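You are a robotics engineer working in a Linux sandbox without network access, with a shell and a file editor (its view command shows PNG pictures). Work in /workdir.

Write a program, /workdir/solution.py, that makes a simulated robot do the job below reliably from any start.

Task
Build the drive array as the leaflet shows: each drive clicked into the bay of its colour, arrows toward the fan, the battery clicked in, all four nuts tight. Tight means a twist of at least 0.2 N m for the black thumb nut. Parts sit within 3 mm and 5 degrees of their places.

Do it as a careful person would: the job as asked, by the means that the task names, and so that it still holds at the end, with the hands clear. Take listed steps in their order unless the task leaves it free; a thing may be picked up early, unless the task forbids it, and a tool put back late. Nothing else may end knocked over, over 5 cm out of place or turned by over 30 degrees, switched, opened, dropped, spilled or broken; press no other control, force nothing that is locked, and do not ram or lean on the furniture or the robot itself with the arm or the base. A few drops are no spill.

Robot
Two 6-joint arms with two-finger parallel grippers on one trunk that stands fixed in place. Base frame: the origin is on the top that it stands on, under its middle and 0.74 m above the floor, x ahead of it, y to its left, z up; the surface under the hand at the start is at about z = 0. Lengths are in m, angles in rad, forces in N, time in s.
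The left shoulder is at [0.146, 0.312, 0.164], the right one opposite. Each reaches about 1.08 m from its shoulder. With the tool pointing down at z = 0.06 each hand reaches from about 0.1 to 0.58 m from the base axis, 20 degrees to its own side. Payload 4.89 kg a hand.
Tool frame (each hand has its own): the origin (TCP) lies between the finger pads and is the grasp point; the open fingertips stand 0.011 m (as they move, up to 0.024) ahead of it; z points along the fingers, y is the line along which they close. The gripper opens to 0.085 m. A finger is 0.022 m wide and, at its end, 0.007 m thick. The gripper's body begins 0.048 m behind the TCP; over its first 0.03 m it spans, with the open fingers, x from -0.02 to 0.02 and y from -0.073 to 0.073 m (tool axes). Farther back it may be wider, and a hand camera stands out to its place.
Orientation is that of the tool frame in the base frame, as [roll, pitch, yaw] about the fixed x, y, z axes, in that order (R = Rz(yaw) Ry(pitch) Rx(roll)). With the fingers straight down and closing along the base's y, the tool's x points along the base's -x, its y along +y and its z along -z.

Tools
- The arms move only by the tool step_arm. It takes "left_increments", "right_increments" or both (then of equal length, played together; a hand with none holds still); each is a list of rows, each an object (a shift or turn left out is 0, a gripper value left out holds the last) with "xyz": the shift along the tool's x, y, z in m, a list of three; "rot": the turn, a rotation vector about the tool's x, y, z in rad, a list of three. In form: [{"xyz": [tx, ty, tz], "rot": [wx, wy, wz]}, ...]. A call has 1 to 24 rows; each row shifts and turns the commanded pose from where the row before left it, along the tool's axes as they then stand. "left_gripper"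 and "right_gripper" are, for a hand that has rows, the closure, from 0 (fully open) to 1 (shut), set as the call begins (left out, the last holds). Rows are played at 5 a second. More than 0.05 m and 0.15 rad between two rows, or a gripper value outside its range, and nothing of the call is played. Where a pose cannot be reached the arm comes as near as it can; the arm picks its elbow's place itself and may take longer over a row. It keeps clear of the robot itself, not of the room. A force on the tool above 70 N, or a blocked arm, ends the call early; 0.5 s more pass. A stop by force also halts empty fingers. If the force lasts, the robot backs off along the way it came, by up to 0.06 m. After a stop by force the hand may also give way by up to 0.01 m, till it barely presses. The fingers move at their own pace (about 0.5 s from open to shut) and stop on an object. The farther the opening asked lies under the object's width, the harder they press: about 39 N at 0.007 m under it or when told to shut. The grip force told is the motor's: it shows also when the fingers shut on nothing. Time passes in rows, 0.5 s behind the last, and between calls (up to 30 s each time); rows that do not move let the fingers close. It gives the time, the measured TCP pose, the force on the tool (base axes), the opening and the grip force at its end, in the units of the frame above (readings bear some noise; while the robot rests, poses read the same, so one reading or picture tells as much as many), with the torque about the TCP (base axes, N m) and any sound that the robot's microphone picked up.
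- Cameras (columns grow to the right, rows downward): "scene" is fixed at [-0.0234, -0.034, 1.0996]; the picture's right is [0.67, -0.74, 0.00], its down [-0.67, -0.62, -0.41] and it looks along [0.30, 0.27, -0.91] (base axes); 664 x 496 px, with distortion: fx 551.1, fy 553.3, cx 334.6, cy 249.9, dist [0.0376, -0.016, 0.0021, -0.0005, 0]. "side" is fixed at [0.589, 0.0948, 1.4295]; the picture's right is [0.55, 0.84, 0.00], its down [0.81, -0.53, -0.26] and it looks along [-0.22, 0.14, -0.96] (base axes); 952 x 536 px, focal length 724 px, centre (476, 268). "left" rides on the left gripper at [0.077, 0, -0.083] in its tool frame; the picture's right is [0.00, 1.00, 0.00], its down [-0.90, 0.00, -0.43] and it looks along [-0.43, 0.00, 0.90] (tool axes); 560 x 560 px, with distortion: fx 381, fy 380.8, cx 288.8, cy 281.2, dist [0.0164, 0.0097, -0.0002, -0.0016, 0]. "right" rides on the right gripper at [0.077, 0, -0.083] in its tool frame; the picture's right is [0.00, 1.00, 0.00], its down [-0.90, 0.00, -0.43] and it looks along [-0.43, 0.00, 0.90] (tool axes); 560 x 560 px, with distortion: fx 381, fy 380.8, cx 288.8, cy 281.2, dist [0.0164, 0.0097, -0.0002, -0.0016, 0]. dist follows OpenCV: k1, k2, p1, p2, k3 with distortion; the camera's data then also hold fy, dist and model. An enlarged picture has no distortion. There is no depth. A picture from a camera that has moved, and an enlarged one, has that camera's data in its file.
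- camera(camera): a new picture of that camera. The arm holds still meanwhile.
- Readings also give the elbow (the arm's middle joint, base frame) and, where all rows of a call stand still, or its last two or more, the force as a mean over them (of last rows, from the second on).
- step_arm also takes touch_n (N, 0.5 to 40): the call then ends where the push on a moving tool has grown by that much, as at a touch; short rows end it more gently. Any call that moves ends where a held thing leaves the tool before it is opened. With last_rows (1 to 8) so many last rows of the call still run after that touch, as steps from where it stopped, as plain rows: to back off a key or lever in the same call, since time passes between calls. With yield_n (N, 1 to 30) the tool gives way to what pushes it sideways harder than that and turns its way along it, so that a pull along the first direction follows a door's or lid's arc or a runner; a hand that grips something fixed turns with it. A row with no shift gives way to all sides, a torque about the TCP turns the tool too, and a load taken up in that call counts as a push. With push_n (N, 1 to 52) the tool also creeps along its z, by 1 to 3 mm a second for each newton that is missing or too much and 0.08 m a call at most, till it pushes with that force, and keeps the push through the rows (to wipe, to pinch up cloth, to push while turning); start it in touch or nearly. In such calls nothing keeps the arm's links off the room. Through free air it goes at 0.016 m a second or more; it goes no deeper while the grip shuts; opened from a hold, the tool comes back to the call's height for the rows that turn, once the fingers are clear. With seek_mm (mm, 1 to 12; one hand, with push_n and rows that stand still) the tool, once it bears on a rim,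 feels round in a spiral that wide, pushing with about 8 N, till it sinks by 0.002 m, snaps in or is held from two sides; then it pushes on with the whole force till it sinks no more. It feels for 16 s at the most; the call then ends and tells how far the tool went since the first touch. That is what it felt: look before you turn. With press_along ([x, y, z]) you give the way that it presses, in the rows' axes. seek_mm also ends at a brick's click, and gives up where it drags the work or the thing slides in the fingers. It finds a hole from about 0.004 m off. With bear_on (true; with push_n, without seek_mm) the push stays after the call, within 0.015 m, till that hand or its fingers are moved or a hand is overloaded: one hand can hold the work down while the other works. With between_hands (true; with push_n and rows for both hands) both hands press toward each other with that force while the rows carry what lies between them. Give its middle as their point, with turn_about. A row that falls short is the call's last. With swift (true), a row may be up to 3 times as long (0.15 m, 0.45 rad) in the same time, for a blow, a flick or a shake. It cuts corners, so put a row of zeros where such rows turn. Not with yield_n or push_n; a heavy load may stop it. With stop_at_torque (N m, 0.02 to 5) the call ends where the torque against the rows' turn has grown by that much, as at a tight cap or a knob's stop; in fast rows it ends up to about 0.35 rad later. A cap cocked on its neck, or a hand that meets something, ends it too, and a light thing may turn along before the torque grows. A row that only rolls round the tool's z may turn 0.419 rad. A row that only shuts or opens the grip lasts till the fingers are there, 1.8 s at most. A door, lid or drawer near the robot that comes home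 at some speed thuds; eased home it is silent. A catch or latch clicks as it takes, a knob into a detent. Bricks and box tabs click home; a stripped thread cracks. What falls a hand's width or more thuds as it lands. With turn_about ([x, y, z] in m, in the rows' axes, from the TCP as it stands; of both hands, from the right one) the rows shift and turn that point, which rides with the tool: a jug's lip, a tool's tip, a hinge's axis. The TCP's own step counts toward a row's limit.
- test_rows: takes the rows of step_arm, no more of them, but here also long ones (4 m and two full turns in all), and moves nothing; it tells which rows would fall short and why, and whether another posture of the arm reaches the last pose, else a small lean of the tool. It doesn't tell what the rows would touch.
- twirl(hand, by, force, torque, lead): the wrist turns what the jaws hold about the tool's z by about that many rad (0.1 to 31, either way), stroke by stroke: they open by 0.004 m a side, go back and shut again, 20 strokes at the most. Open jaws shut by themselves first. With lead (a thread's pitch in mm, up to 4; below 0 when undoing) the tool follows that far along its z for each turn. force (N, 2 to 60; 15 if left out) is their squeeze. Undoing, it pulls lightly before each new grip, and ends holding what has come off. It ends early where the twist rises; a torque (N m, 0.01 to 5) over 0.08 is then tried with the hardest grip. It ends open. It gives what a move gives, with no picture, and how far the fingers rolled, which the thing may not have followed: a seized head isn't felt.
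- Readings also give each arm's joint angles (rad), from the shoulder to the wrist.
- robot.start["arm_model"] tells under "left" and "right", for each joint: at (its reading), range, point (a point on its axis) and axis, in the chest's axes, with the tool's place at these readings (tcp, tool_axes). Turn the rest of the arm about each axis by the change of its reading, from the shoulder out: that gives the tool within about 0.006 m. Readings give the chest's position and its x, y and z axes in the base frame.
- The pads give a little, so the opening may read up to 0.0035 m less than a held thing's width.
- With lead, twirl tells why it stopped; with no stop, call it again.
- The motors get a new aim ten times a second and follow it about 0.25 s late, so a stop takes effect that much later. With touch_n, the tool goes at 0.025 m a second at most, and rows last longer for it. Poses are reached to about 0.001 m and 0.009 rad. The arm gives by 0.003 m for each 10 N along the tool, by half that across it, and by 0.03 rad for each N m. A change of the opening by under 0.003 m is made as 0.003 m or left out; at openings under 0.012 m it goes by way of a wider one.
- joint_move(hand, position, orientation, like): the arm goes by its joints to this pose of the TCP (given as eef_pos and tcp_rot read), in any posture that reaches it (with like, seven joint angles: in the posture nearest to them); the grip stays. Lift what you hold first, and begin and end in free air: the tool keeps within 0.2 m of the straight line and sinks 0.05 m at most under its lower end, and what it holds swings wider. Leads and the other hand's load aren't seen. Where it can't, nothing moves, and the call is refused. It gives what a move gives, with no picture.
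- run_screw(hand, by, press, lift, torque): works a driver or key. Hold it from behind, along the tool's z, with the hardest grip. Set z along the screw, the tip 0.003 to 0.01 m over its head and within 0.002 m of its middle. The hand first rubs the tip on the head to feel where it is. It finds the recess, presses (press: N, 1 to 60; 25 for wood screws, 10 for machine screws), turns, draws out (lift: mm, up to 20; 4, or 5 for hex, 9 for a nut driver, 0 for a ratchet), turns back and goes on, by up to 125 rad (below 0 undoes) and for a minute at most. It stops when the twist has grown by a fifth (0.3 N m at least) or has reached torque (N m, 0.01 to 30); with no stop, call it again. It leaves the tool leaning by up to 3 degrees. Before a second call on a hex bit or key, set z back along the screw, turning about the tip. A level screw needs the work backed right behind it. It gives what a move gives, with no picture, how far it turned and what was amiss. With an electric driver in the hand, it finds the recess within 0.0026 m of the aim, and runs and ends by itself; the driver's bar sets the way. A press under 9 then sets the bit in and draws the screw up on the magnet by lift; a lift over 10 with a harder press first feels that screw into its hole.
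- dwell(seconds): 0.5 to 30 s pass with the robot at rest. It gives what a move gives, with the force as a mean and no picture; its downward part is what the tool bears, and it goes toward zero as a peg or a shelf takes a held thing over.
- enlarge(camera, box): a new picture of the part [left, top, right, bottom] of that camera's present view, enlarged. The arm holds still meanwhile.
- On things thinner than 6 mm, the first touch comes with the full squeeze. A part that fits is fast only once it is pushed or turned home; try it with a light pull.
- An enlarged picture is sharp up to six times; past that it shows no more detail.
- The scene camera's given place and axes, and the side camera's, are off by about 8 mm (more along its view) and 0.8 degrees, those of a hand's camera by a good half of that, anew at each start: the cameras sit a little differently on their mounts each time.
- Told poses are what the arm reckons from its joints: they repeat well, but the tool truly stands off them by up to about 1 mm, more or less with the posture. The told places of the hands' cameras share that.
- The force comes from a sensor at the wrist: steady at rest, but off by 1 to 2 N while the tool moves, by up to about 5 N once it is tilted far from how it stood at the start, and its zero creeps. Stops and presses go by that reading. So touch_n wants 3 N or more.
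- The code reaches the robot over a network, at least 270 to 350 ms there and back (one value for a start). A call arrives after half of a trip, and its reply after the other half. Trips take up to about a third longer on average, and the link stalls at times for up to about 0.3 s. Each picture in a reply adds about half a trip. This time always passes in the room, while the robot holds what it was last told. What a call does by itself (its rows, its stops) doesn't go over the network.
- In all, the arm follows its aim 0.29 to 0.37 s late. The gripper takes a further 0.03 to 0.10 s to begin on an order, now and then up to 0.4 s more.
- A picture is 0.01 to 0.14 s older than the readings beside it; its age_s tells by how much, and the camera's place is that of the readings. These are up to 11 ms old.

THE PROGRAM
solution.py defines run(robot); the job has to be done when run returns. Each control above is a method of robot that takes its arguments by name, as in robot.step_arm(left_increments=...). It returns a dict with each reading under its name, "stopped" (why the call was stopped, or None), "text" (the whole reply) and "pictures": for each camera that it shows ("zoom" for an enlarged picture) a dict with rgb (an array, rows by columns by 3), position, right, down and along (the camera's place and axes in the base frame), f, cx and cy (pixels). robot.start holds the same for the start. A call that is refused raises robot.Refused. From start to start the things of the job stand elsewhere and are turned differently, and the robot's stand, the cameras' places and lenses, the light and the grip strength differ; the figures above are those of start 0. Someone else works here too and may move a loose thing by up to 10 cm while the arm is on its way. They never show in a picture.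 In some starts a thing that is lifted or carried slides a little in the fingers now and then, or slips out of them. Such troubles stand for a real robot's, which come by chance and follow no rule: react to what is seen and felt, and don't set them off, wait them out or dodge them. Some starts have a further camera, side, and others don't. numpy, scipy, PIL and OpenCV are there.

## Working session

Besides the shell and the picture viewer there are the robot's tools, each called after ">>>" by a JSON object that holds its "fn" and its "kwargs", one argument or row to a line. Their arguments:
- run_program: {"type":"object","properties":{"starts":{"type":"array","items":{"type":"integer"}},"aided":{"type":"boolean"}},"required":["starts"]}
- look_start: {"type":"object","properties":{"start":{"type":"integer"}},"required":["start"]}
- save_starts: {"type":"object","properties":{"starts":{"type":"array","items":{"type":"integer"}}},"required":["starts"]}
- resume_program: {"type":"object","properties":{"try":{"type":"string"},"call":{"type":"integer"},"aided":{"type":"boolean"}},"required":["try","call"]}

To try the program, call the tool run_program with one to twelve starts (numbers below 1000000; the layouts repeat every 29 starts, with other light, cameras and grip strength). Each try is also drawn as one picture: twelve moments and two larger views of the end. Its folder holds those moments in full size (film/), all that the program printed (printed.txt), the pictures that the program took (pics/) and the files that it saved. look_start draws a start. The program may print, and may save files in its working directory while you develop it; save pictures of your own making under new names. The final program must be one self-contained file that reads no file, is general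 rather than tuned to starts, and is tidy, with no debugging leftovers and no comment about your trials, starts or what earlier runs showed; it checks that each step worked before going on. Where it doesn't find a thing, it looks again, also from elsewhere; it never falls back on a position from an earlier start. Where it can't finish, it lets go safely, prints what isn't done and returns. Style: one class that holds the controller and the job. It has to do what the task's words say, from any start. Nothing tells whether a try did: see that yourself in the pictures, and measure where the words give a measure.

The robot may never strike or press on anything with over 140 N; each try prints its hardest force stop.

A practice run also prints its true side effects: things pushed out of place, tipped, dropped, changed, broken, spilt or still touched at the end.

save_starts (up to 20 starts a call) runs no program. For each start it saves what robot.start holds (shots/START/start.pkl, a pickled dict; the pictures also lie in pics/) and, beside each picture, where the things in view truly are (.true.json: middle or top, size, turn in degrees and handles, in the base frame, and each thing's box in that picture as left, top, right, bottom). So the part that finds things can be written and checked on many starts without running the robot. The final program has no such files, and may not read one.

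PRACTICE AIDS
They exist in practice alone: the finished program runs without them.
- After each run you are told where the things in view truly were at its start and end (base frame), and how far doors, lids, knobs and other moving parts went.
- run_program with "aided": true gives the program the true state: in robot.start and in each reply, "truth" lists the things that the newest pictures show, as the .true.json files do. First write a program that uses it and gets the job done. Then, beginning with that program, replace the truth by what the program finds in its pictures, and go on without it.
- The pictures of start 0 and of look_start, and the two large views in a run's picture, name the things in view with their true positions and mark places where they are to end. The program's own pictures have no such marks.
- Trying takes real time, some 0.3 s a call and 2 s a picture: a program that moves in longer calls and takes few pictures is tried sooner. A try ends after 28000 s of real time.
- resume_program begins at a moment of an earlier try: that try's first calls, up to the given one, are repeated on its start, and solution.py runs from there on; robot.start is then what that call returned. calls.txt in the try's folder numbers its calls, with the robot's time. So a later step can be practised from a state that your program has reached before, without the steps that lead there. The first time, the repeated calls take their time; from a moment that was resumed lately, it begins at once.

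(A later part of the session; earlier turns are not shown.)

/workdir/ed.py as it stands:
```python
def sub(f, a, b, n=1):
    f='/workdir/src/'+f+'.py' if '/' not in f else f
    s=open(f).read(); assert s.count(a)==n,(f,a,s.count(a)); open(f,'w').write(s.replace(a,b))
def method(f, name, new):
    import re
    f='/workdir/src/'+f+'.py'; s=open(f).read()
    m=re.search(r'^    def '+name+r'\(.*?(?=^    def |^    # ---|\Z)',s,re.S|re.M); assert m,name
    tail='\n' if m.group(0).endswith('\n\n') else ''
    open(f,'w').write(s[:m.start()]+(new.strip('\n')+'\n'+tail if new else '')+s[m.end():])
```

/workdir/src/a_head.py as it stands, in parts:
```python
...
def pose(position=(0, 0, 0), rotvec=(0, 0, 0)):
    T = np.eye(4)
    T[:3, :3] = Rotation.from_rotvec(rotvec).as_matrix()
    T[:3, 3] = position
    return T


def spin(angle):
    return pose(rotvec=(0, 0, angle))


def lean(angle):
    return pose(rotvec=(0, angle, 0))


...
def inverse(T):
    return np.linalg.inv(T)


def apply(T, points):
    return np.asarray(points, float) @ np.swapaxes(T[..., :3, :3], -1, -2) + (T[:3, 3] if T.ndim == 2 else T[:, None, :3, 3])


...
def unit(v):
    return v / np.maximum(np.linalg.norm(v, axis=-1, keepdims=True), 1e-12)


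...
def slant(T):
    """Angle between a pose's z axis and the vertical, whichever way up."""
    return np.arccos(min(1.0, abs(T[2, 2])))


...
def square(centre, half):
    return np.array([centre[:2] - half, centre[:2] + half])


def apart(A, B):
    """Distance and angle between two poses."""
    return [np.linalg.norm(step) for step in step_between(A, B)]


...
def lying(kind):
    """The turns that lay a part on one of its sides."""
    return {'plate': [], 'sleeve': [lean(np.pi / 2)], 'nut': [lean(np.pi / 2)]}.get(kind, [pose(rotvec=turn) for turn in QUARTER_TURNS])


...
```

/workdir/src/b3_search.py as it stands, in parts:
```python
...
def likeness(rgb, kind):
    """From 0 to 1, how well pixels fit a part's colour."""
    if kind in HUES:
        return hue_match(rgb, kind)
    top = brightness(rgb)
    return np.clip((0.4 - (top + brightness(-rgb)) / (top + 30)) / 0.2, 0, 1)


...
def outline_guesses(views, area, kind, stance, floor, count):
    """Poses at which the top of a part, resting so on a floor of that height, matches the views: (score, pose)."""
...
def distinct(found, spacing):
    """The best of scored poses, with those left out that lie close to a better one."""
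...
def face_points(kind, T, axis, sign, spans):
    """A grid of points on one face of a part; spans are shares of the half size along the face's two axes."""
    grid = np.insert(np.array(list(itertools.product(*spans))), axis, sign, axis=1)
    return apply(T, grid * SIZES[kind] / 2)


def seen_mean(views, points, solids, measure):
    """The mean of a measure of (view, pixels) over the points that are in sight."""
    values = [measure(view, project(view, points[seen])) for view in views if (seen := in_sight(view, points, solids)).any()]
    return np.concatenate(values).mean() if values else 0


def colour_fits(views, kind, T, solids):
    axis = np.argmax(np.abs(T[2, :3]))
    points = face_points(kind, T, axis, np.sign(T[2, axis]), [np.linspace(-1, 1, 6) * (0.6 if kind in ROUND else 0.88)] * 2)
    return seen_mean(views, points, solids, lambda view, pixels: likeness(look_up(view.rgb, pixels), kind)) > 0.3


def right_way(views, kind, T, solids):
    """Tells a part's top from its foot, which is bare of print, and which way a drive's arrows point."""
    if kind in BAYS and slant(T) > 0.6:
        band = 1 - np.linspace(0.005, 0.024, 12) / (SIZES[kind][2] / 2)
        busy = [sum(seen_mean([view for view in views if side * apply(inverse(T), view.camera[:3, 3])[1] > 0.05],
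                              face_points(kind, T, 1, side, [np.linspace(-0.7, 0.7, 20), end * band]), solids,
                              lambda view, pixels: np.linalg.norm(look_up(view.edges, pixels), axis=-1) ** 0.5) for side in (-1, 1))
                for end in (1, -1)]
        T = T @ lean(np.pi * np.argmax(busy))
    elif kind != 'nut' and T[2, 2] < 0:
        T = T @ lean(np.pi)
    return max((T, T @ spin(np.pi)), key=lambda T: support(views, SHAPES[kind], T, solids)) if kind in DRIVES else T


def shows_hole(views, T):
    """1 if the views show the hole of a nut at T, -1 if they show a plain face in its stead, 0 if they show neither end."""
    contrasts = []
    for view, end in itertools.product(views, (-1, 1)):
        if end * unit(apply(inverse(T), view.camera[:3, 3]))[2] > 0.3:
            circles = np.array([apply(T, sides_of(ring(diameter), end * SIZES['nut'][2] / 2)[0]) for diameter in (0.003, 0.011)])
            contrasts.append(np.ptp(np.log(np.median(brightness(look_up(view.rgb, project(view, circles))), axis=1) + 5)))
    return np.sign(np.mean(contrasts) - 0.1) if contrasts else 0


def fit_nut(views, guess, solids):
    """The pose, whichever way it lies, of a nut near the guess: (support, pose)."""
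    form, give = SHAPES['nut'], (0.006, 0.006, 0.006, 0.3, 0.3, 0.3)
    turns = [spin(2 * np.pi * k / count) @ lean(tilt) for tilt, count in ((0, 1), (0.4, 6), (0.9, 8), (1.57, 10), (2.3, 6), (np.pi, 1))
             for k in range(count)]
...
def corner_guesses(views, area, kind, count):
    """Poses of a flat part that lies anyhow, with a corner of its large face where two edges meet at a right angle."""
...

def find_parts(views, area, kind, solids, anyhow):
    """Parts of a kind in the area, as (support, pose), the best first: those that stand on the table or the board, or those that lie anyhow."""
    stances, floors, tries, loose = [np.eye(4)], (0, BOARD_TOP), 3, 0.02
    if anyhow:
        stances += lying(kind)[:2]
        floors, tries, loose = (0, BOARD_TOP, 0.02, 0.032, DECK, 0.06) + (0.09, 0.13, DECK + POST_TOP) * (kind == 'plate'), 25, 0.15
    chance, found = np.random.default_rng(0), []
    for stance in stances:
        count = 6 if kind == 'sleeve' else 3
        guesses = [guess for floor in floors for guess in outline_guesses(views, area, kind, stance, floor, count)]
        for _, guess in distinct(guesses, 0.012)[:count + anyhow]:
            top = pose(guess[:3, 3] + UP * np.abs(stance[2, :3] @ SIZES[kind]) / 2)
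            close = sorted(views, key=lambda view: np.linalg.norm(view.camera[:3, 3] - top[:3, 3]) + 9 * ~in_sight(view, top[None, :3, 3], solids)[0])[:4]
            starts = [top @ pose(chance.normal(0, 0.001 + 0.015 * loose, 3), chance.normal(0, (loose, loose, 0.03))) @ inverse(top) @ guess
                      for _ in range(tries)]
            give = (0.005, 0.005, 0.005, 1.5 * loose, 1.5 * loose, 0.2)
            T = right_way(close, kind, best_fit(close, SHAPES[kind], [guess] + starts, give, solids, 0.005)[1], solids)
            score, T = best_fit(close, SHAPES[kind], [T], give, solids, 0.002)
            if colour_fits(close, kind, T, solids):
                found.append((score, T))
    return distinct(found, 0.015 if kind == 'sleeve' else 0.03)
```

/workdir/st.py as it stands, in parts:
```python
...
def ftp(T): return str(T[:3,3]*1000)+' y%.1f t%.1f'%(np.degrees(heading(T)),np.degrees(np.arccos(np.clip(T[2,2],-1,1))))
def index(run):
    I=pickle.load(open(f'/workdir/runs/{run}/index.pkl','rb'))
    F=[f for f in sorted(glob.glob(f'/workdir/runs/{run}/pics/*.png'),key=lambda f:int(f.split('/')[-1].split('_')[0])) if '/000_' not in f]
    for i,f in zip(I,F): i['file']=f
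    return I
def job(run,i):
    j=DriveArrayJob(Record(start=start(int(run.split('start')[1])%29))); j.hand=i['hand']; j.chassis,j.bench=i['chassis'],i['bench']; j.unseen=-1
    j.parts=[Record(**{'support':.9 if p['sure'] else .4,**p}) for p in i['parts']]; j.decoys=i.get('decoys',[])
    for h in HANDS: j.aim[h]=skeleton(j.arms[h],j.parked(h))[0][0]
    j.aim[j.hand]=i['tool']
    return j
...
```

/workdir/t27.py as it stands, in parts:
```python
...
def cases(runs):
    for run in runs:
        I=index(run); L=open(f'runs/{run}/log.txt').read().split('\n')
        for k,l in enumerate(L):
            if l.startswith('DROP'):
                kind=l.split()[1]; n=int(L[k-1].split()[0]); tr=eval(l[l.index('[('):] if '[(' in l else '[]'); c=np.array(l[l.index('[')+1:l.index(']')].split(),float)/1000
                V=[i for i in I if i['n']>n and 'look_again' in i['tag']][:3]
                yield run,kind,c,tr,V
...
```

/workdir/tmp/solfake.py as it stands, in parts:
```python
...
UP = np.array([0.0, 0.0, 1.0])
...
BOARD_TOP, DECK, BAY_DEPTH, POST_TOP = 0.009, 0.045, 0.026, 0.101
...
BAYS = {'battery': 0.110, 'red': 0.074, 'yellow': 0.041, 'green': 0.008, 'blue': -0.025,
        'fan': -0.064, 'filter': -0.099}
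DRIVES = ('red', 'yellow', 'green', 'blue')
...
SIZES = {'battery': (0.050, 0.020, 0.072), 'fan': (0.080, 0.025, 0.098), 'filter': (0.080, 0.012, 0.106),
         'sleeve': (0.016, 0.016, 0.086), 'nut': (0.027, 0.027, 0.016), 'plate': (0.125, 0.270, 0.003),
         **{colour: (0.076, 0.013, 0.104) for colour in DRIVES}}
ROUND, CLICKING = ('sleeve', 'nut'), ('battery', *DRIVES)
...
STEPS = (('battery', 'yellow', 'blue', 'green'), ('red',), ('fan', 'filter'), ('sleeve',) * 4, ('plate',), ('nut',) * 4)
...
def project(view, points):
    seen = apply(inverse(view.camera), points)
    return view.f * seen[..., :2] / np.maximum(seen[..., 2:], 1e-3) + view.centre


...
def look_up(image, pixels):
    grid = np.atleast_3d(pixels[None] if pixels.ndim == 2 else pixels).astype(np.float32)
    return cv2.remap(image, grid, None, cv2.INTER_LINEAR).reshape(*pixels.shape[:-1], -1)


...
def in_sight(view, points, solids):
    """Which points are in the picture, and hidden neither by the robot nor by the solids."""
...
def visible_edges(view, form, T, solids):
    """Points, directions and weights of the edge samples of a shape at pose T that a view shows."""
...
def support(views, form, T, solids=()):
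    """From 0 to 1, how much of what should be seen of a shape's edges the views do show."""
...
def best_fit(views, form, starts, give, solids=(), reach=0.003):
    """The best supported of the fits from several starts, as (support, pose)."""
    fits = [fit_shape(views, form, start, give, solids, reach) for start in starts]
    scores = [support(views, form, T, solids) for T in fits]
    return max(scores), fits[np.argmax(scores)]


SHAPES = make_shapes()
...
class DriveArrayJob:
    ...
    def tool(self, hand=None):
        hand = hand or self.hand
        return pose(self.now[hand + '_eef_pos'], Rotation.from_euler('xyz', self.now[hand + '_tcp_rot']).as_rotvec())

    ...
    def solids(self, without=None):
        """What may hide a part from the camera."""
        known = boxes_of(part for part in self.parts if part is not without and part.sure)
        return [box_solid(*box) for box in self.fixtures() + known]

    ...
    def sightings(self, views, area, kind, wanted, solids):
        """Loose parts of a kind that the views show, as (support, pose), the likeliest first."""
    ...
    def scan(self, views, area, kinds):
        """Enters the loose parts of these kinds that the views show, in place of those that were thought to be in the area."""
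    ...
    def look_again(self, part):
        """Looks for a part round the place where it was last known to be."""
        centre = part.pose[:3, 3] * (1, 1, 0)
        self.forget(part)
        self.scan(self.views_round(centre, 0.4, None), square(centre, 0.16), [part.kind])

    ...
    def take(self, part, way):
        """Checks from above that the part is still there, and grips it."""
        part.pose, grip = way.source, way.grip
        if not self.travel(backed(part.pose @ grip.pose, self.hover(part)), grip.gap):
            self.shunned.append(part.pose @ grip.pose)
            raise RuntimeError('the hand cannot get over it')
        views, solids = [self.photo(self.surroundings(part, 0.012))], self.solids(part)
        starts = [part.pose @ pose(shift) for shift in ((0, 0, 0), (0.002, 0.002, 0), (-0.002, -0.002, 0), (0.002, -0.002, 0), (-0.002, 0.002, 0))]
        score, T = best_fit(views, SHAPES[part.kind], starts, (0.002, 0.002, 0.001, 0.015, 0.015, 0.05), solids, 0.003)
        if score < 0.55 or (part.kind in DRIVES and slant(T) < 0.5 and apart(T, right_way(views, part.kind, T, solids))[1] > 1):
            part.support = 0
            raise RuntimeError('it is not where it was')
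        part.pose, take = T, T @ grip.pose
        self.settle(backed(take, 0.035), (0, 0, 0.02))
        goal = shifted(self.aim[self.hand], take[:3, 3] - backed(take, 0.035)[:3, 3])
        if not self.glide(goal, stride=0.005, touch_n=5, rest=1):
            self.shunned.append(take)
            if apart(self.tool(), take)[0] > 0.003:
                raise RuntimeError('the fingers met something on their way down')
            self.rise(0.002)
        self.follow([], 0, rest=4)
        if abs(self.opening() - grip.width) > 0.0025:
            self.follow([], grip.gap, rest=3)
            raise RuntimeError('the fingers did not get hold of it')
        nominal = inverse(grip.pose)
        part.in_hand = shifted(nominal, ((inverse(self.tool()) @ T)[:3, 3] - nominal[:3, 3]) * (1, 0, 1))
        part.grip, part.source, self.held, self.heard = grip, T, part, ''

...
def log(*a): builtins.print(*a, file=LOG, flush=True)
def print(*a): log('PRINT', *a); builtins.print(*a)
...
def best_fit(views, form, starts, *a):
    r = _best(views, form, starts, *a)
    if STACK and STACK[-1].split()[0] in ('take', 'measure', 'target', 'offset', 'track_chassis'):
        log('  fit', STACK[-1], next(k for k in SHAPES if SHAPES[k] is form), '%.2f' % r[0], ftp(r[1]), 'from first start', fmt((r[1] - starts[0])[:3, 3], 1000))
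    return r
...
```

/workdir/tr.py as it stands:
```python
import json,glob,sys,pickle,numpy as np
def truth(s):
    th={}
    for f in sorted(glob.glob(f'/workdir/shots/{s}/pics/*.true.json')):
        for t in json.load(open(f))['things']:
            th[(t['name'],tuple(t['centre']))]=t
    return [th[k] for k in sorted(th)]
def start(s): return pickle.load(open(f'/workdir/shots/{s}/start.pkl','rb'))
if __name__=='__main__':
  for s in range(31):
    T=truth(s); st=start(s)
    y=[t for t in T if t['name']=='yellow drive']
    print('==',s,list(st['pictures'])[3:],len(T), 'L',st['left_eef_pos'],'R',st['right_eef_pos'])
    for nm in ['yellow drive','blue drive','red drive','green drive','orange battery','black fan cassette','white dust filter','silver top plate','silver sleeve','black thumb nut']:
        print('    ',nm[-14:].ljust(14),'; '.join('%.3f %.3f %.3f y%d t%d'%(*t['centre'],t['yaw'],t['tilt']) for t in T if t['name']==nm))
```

View /workdir/v/a.png

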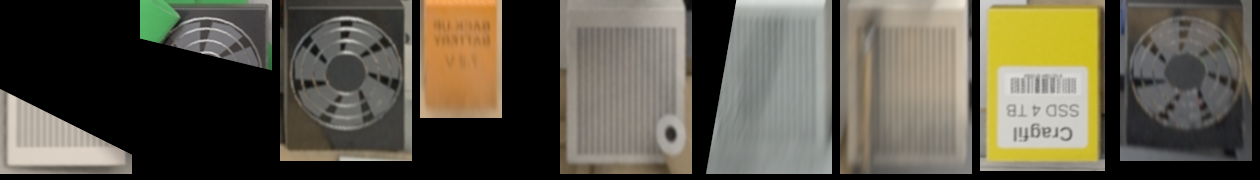

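```bash
cd /workdir; python - <<'EOF'
from ed import *
f='src/b3_search.py'; s=open(f).read()
a=s.index('def seen_mean'); b=s.index('def shows_hole')
s=s[:a]+'''def colour_fits(views, kind, T, solids):
    axis = np.argmax(np.abs(T[2, :3]))
    points = face_points(kind, T, axis, np.sign(T[2, axis]), [np.linspace(-1, 1, 6) * (0.6 if kind in ROUND else 0.88)] * 2)
    matches = [likeness(look_up(view.rgb, project(view, points)), kind)[in_sight(view, points, solids)] for view in views]
    return np.sum(np.concatenate(matches) - 0.3) > 0


def print_shown(views, kind, T, solids):
    """How plainly the views show print where a part at T bears it: below 0 if they show it bare there."""
    band = 1 - np.linspace(0.008, 0.019, 5) / (SIZES[kind][2] / 2)
    evidence = 0
    for axis, sign, rows, faint in (1, -1, band, 0.13), (2, 1, (-0.4, 0, 0.4), 0.25) if kind in DRIVES else (1, 1, band, 0.13):
        points = face_points(kind, T, axis, sign, [np.linspace(-0.8, 0.8, 16), rows])
        for view in views:
            facing = sign * unit(view.camera[:3, 3] - points.mean(0)) @ T[:3, axis]
            shades = np.log(look_up(view.rgb, project(view, points)) + 15).reshape(16, -1, 3)
            swings = np.abs(np.diff(shades, 2, axis=0)).max(-1).mean(0)
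            seen = in_sight(view, points, solids).reshape(16, -1).all(0)
            evidence += max(0, facing - 0.15) * np.mean(seen * np.log(np.clip(swings / faint, 0.3, 3)))
    return evidence


def right_way(views, kind, T, solids):
    """Tells a part's top from its foot, which is bare of print, and which way a drive's arrows point."""
    if kind != 'nut' and T[2, 2] < 0:
        T = T @ lean(np.pi)
    if kind in DRIVES or (kind in ('fan', 'battery') and slant(T) > 0.9):
        T = max((T @ lean(a) @ spin(b) for a in (0, np.pi) for b in (0, np.pi)), key=lambda T: print_shown(views, kind, T, solids))
    if kind in DRIVES and T[2, 2] > 0.8:
        T = max((T, T @ spin(np.pi)), key=lambda T: support(views, SHAPES[kind], T, solids))
    return T


'''+s[b:]
a=s.index('def find_parts')
s=s[:a]+'''def find_parts(views, area, kind, solids, anyhow):
    """Parts of a kind in the area, as (support, pose), the best first: those that stand on the table or the board, or those that lie anyhow."""
    stances, floors, tries, loose, guesses = [np.eye(4)], (0, BOARD_TOP), 3, 0.02, []
    if anyhow:
        stances += lying(kind)[:2]
        floors, tries, loose = (0, BOARD_TOP, 0.02, 0.032, DECK, 0.06) + (0.09, 0.13, DECK + POST_TOP) * (kind == 'plate'), 25, 0.15
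        guesses = [[T] for T in corner_guesses(views, area, kind, 20)] if kind not in ROUND else []
    chance, count, found = np.random.default_rng(0), 6 if kind == 'sleeve' else 3, []
    for stance in stances:
        outlines = [guess for floor in floors for guess in outline_guesses(views, area, kind, stance, floor, count)]
        for _, T in distinct(outlines, 0.012)[:count + anyhow]:
            top = pose(T[:3, 3] + UP * np.abs(stance[2, :3] @ SIZES[kind]) / 2)
            guesses.append([T] + [top @ pose(chance.normal(0, 0.001 + 0.015 * loose, 3), chance.normal(0, (loose, loose, 0.03))) @ inverse(top) @ T
                                  for _ in range(tries)])
    for starts in guesses:
        top = starts[0][:3, 3] + UP * np.abs(starts[0][2, :3]) @ SIZES[kind] / 2
        close = sorted(views, key=lambda view: np.linalg.norm(view.camera[:3, 3] - top) + 9 * ~in_sight(view, top[None], solids)[0])[:4]
        give = (0.005, 0.005, 0.005, 1.5 * loose, 1.5 * loose, 0.2)
        T = right_way(close, kind, best_fit(close, SHAPES[kind], starts, give, solids, 0.005)[1], solids)
        score, T = best_fit(close, SHAPES[kind], [T], give, solids, 0.002)
        if colour_fits(close, kind, T, solids):
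            found.append((score, T))
    return distinct(found, 0.015 if kind == 'sleeve' else 0.03)
'''
s=s.replace("top = starts[0][:3, 3] + UP * np.abs(starts[0][2, :3]) @ SIZES[kind] / 2","top = starts[0][:3, 3] + UP * (np.abs(starts[0][2, :3]) @ SIZES[kind]) / 2")
open(f,'w').write(s)
sub('e_job',"apart(T, right_way(views, part.kind, T, solids))[1] > 1):","support(views, SHAPES[part.kind], T @ spin(np.pi), solids) > score):")
sub('e_job',"(part.kind in DRIVES and slant(T) < 0.5 and","(part.kind in DRIVES and T[2, 2] > 0.9 and")
sub('d_look',"square(centre, 0.16), [part.kind])","square(centre, 0.16 if part.kind == 'nut' else 0.25), [part.kind])")
EOF
cat > t32.py <<'EOF'
# full sightings on drop cases (look_again views), and on the first survey of normal runs
__name__='x'; exec(open('t27.py').read())
if sys.argv[1]=='drop':
  for run,kind,c,tr,V in cases(sorted(r.split('/')[1] for r in glob.glob('runs/%s_*'%sys.argv[2]))):
    j=job(run,V[0]); views=[view(i) for i in V]; t=time.time()
    R=j.sightings(views,square(c,.25),kind,1,j.solids())
    print(run[9:],kind,tr[0][2:],'%.1fs'%(time.time()-t),' '.join('%.2f/%.0f t%.0f'%(s,1000*np.linalg.norm(T[:3,3]-tr[0][1]),np.degrees(np.arccos(T[2,2]))) for s,T in R[:4]),end=' | ',flush=True)
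else:
  from tr import truth
  for run in sorted(r.split('/')[1] for r in glob.glob('runs/01[35]_*')):
    I=index(run); S=[i for i in I if i['tag']=='prepare/survey']; j=job(run,S[-1]); old=job(run,[i for i in I if i['tag']=='prepare/calibrate'][-1]).parts
    t=time.time(); j.scan([view(i) for i in S],np.array([j.bench[:2,3]-(.36,.55),j.bench[:2,3]+(.33,.43)]),[k for k in dict.fromkeys(sum(STEPS,())) if k in BAYS])
    bad=[]
    for p in old:
        if p.kind in BAYS:
            q=[q for q in j.parts if q.kind==p.kind]
            d=q and (np.linalg.norm(q[0].pose[:3,3]-p.pose[:3,3]),min(apart(q[0].pose,p.pose@spin(a))[1] for a in (0,np.pi*(p.kind not in DRIVES))))
            if not q or d[0]>.002 or d[1]>.05 or q[0].sure!=p.sure: bad.append((p.kind,np.round(d,3),q and round(q[0].support,2),q and ftp(q[0].pose)))
    print(run[9:],'%.0fs'%(time.time()-t),bad or '',end=' | ',flush=True)
EOF
export OMP_NUM_THREADS=1; (timeout 550 python t32.py drop 016 > tmp/a.txt 2>&1 &); timeout 550 python t32.py survey; echo; cat tmp/a.txt
```

```text
29 12s  | 30 12s  | 31 12s  | 32 12s  | 33 38s  | 34 12s  | 35 11s  | 38 12s  | 42 11s  | 44 11s  | 49 10s  | 51 10s  | 65 11s  | 66 10s  | 68 10s  | 69 10s  | 70 10s  | 72 10s  | 74 10s  | 75 10s  | 76 10s  | 77 10s  | 79 11s  | 81 11s  | 
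102 battery (-117.0, 0) 0.5s 0.84/1 t0 | 102 filter (-104.0, 31) 7.4s 0.80/1 t31 | 104 battery (90.0, 4) 7.3s 0.79/1 t3 | 104 fan (-90.0, 41) 7.4s 0.68/1 t41 | 107 red (0.0, 88) 8.2s 0.56/1 t88 | 107 filter (-90.0, 0) 0.5s 0.80/1 t0 | 82 red (-88.0, 42) 8.2s 0.73/2 t41 | 82 fan (-89.0, 0) 0.5s 0.82/2 t1 | 83 blue (-79.0, 36) 7.9s 0.71/2 t144 | 83 filter (-32.0, 90) 7.5s 0.82/1 t89 | 84 blue (-90.0, 0) 0.5s 0.75/0 t1 | 84 filter (-84.0, 180) 0.5s 0.70/1 t0 | 85 blue (0.0, 92) 8.6s 0.68/1 t88 | 85 filter (-90.0, 0) 7.6s 0.79/0 t0 | 86 blue (-89.0, 0) 0.5s 0.79/1 t0 | 86 fan (-90.0, 14) 8.5s 0.74/2 t14 | 87 yellow (180.0, 91) 8.2s 0.58/1 t90 | 91 blue (-89.0, 0) 0.5s 0.81/1 t0 | 91 fan (3.0, 32) 7.2s 0.77/1 t32 | 95 blue (30.0, 90) 7.8s 0.74/1 t89 | 95 fan (76.0, 82) 7.6s 0.71/2 t81 | 97 yellow (90.0, 90) 8.2s 0.76/1 t90 | 97 fan (-91.0, 15) 7.6s 0.62/2 t16 | 
```

```bash
cd /workdir; python - <<'EOF'
from ed import *
sub('b3_search',"    return distinct(found, 0.015 if kind == 'sleeve' else 0.03)","    return [(score, right_way(views, kind, T, solids) if anyhow else T) for score, T in distinct(found, 0.015 if kind == 'sleeve' else 0.03)]")
EOF
cat > t33.py <<'EOF'
exec(open('st.py').read())
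ims=[]
for run in sorted(r.split('/')[1] for r in glob.glob('runs/016_*')):
  for i in index(run):
    if i['tag'].endswith('set_down/measure'):
        p=[p for p,h in zip(i['parts'],i['held']) if h][0]; kind=p['kind']; E=i['tool']@p['in_hand']
        if slant(E)>.3 or slant(i['tool'])<.3: continue
        v=view(i); out=[]
        for a in np.arange(-.3,.31,.05):
            T0=v.tool@pose((0,0,.008))@lean(a)@pose((0,0,-.008))@p['in_hand']
            s,T=best_fit([v],SHAPES[kind],[T0],(.002,)*3+(.03,)*3,[],.002); out.append((s,a,T))
        s,a,T=max(out,key=lambda o:o[0])
        print(run[9:],i['n'],kind,'tool %.0f'%np.degrees(slant(i['tool'])),' '.join('%.2f'%o[0] for o in out),'best %.2f tilt %.1f'%(a,np.degrees(slant(T))),'truth',[(t['tilt']) for t in i['truth'] or [] if kind in t['name']])
        im=(255*(v.rgb/255)**.7).astype(np.uint8)[...,::-1].copy()
        for q in project(v,apply(T,visible_edges(v,SHAPES[kind],T,[])[0])): cv2.circle(im,q.round().astype(int).tolist(),2,(255,0,255),-1)
        ims.append(cv2.resize(im,(300,300),interpolation=cv2.INTER_AREA))
cv2.imwrite('v/a.png',np.hstack(ims[:5]))
EOF
python t33.py
```

```text
102 340 filter tool 45 0.60 0.64 0.62 0.63 0.64 0.55 0.73 0.67 0.55 0.57 0.53 0.58 0.52 best -0.00 tilt 0.2 truth [0]
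107 291 red tool 60 0.37 0.42 0.35 0.71 0.76 0.78 0.80 0.80 0.72 0.70 0.54 0.48 0.48 best -0.00 tilt 0.4 truth [179]
82 464 fan tool 44 0.44 0.42 0.43 0.50 0.64 0.73 0.79 0.81 0.81 0.49 0.53 0.56 0.37 best 0.05 tilt 1.4 truth [1]
83 525 filter tool 60 0.23 0.37 0.39 0.42 0.49 0.87 0.87 0.87 0.69 0.50 0.26 0.34 0.36 best -0.00 tilt 1.0 truth [179]
87 210 yellow tool 45 0.45 0.53 0.55 0.85 0.86 0.71 0.66 0.68 0.53 0.47 0.57 0.50 0.55 best -0.10 tilt 7.9 truth [8]
95 264 blue tool 60 0.29 0.30 0.31 0.45 0.49 0.66 0.66 0.66 0.48 0.37 0.33 0.40 0.39 best -0.05 tilt 1.0 truth [1]
97 192 yellow tool 60 0.37 0.31 0.35 0.38 0.68 0.80 0.82 0.82 0.77 0.79 0.49 0.58 0.56 best -0.00 tilt 1.3 truth [2]
```

View /workdir/v/a.png

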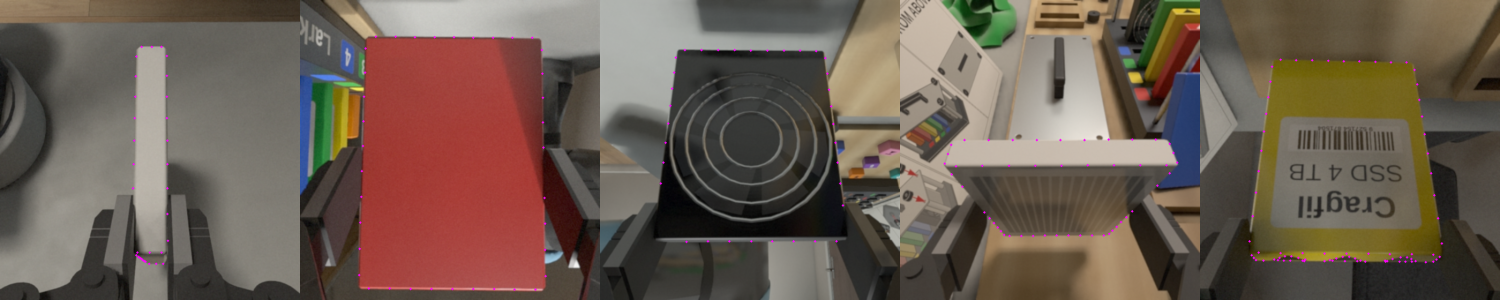

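```bash
cd /workdir; ls; wc -l src/*; cat build.sh
```

```text
__pycache__
ba.npy
ba.py
ba2.py
build.sh
cam0.py
ds.py
dv.py
e1.py
e2.py
e3.py
e4.py
e5.py
ed.py
fake.py
fk.sh
lg.sh
lib0.py
m1.py
ms.py
pics
ps.py
runs
sh2.py
sheet.py
shots
show_truth.py
solution.py
src
st.py
start0
t1.py
t10.py
t11.py
t12.py
t13.py
t14.py
t15.py
t16.py
t17.py
t18.py
t19.py
t2.py
t20.py
t21.py
t22.py
t23.py
t24.py
t25.py
t26.py
t27.py
t28.py
t29.py
t3.py
t30.py
t31.py
t32.py
t33.py
t4.py
t5.py
t6.py
t7.py
t8.py
t9.py
tmp
tr.py
v
   359 src/a_head.py
   170 src/b2_shapes.py
   244 src/b3_search.py
   107 src/b_vision.py
   277 src/c_motion.py
   187 src/d_look.py
    95 src/dev_aided.py
    32 src/dev_drop.py
    78 src/dev_log.py
   285 src/e_job.py
     4 src/f_run.py
  1838 total
cd /workdir/src
case $1 in
 dev) (cat a_head.py b_vision.py b2_shapes.py b3_search.py c_motion.py d_look.py e_job.py; echo; echo "CHECK = ${CHECK:-0}"; cat dev_log.py $2) > ../solution.py;;
 *) cat a_head.py b_vision.py b2_shapes.py b3_search.py c_motion.py d_look.py e_job.py f_run.py > ../solution.py;;
esac
cd ..; python -m py_compile solution.py; wc -l solution.py
```

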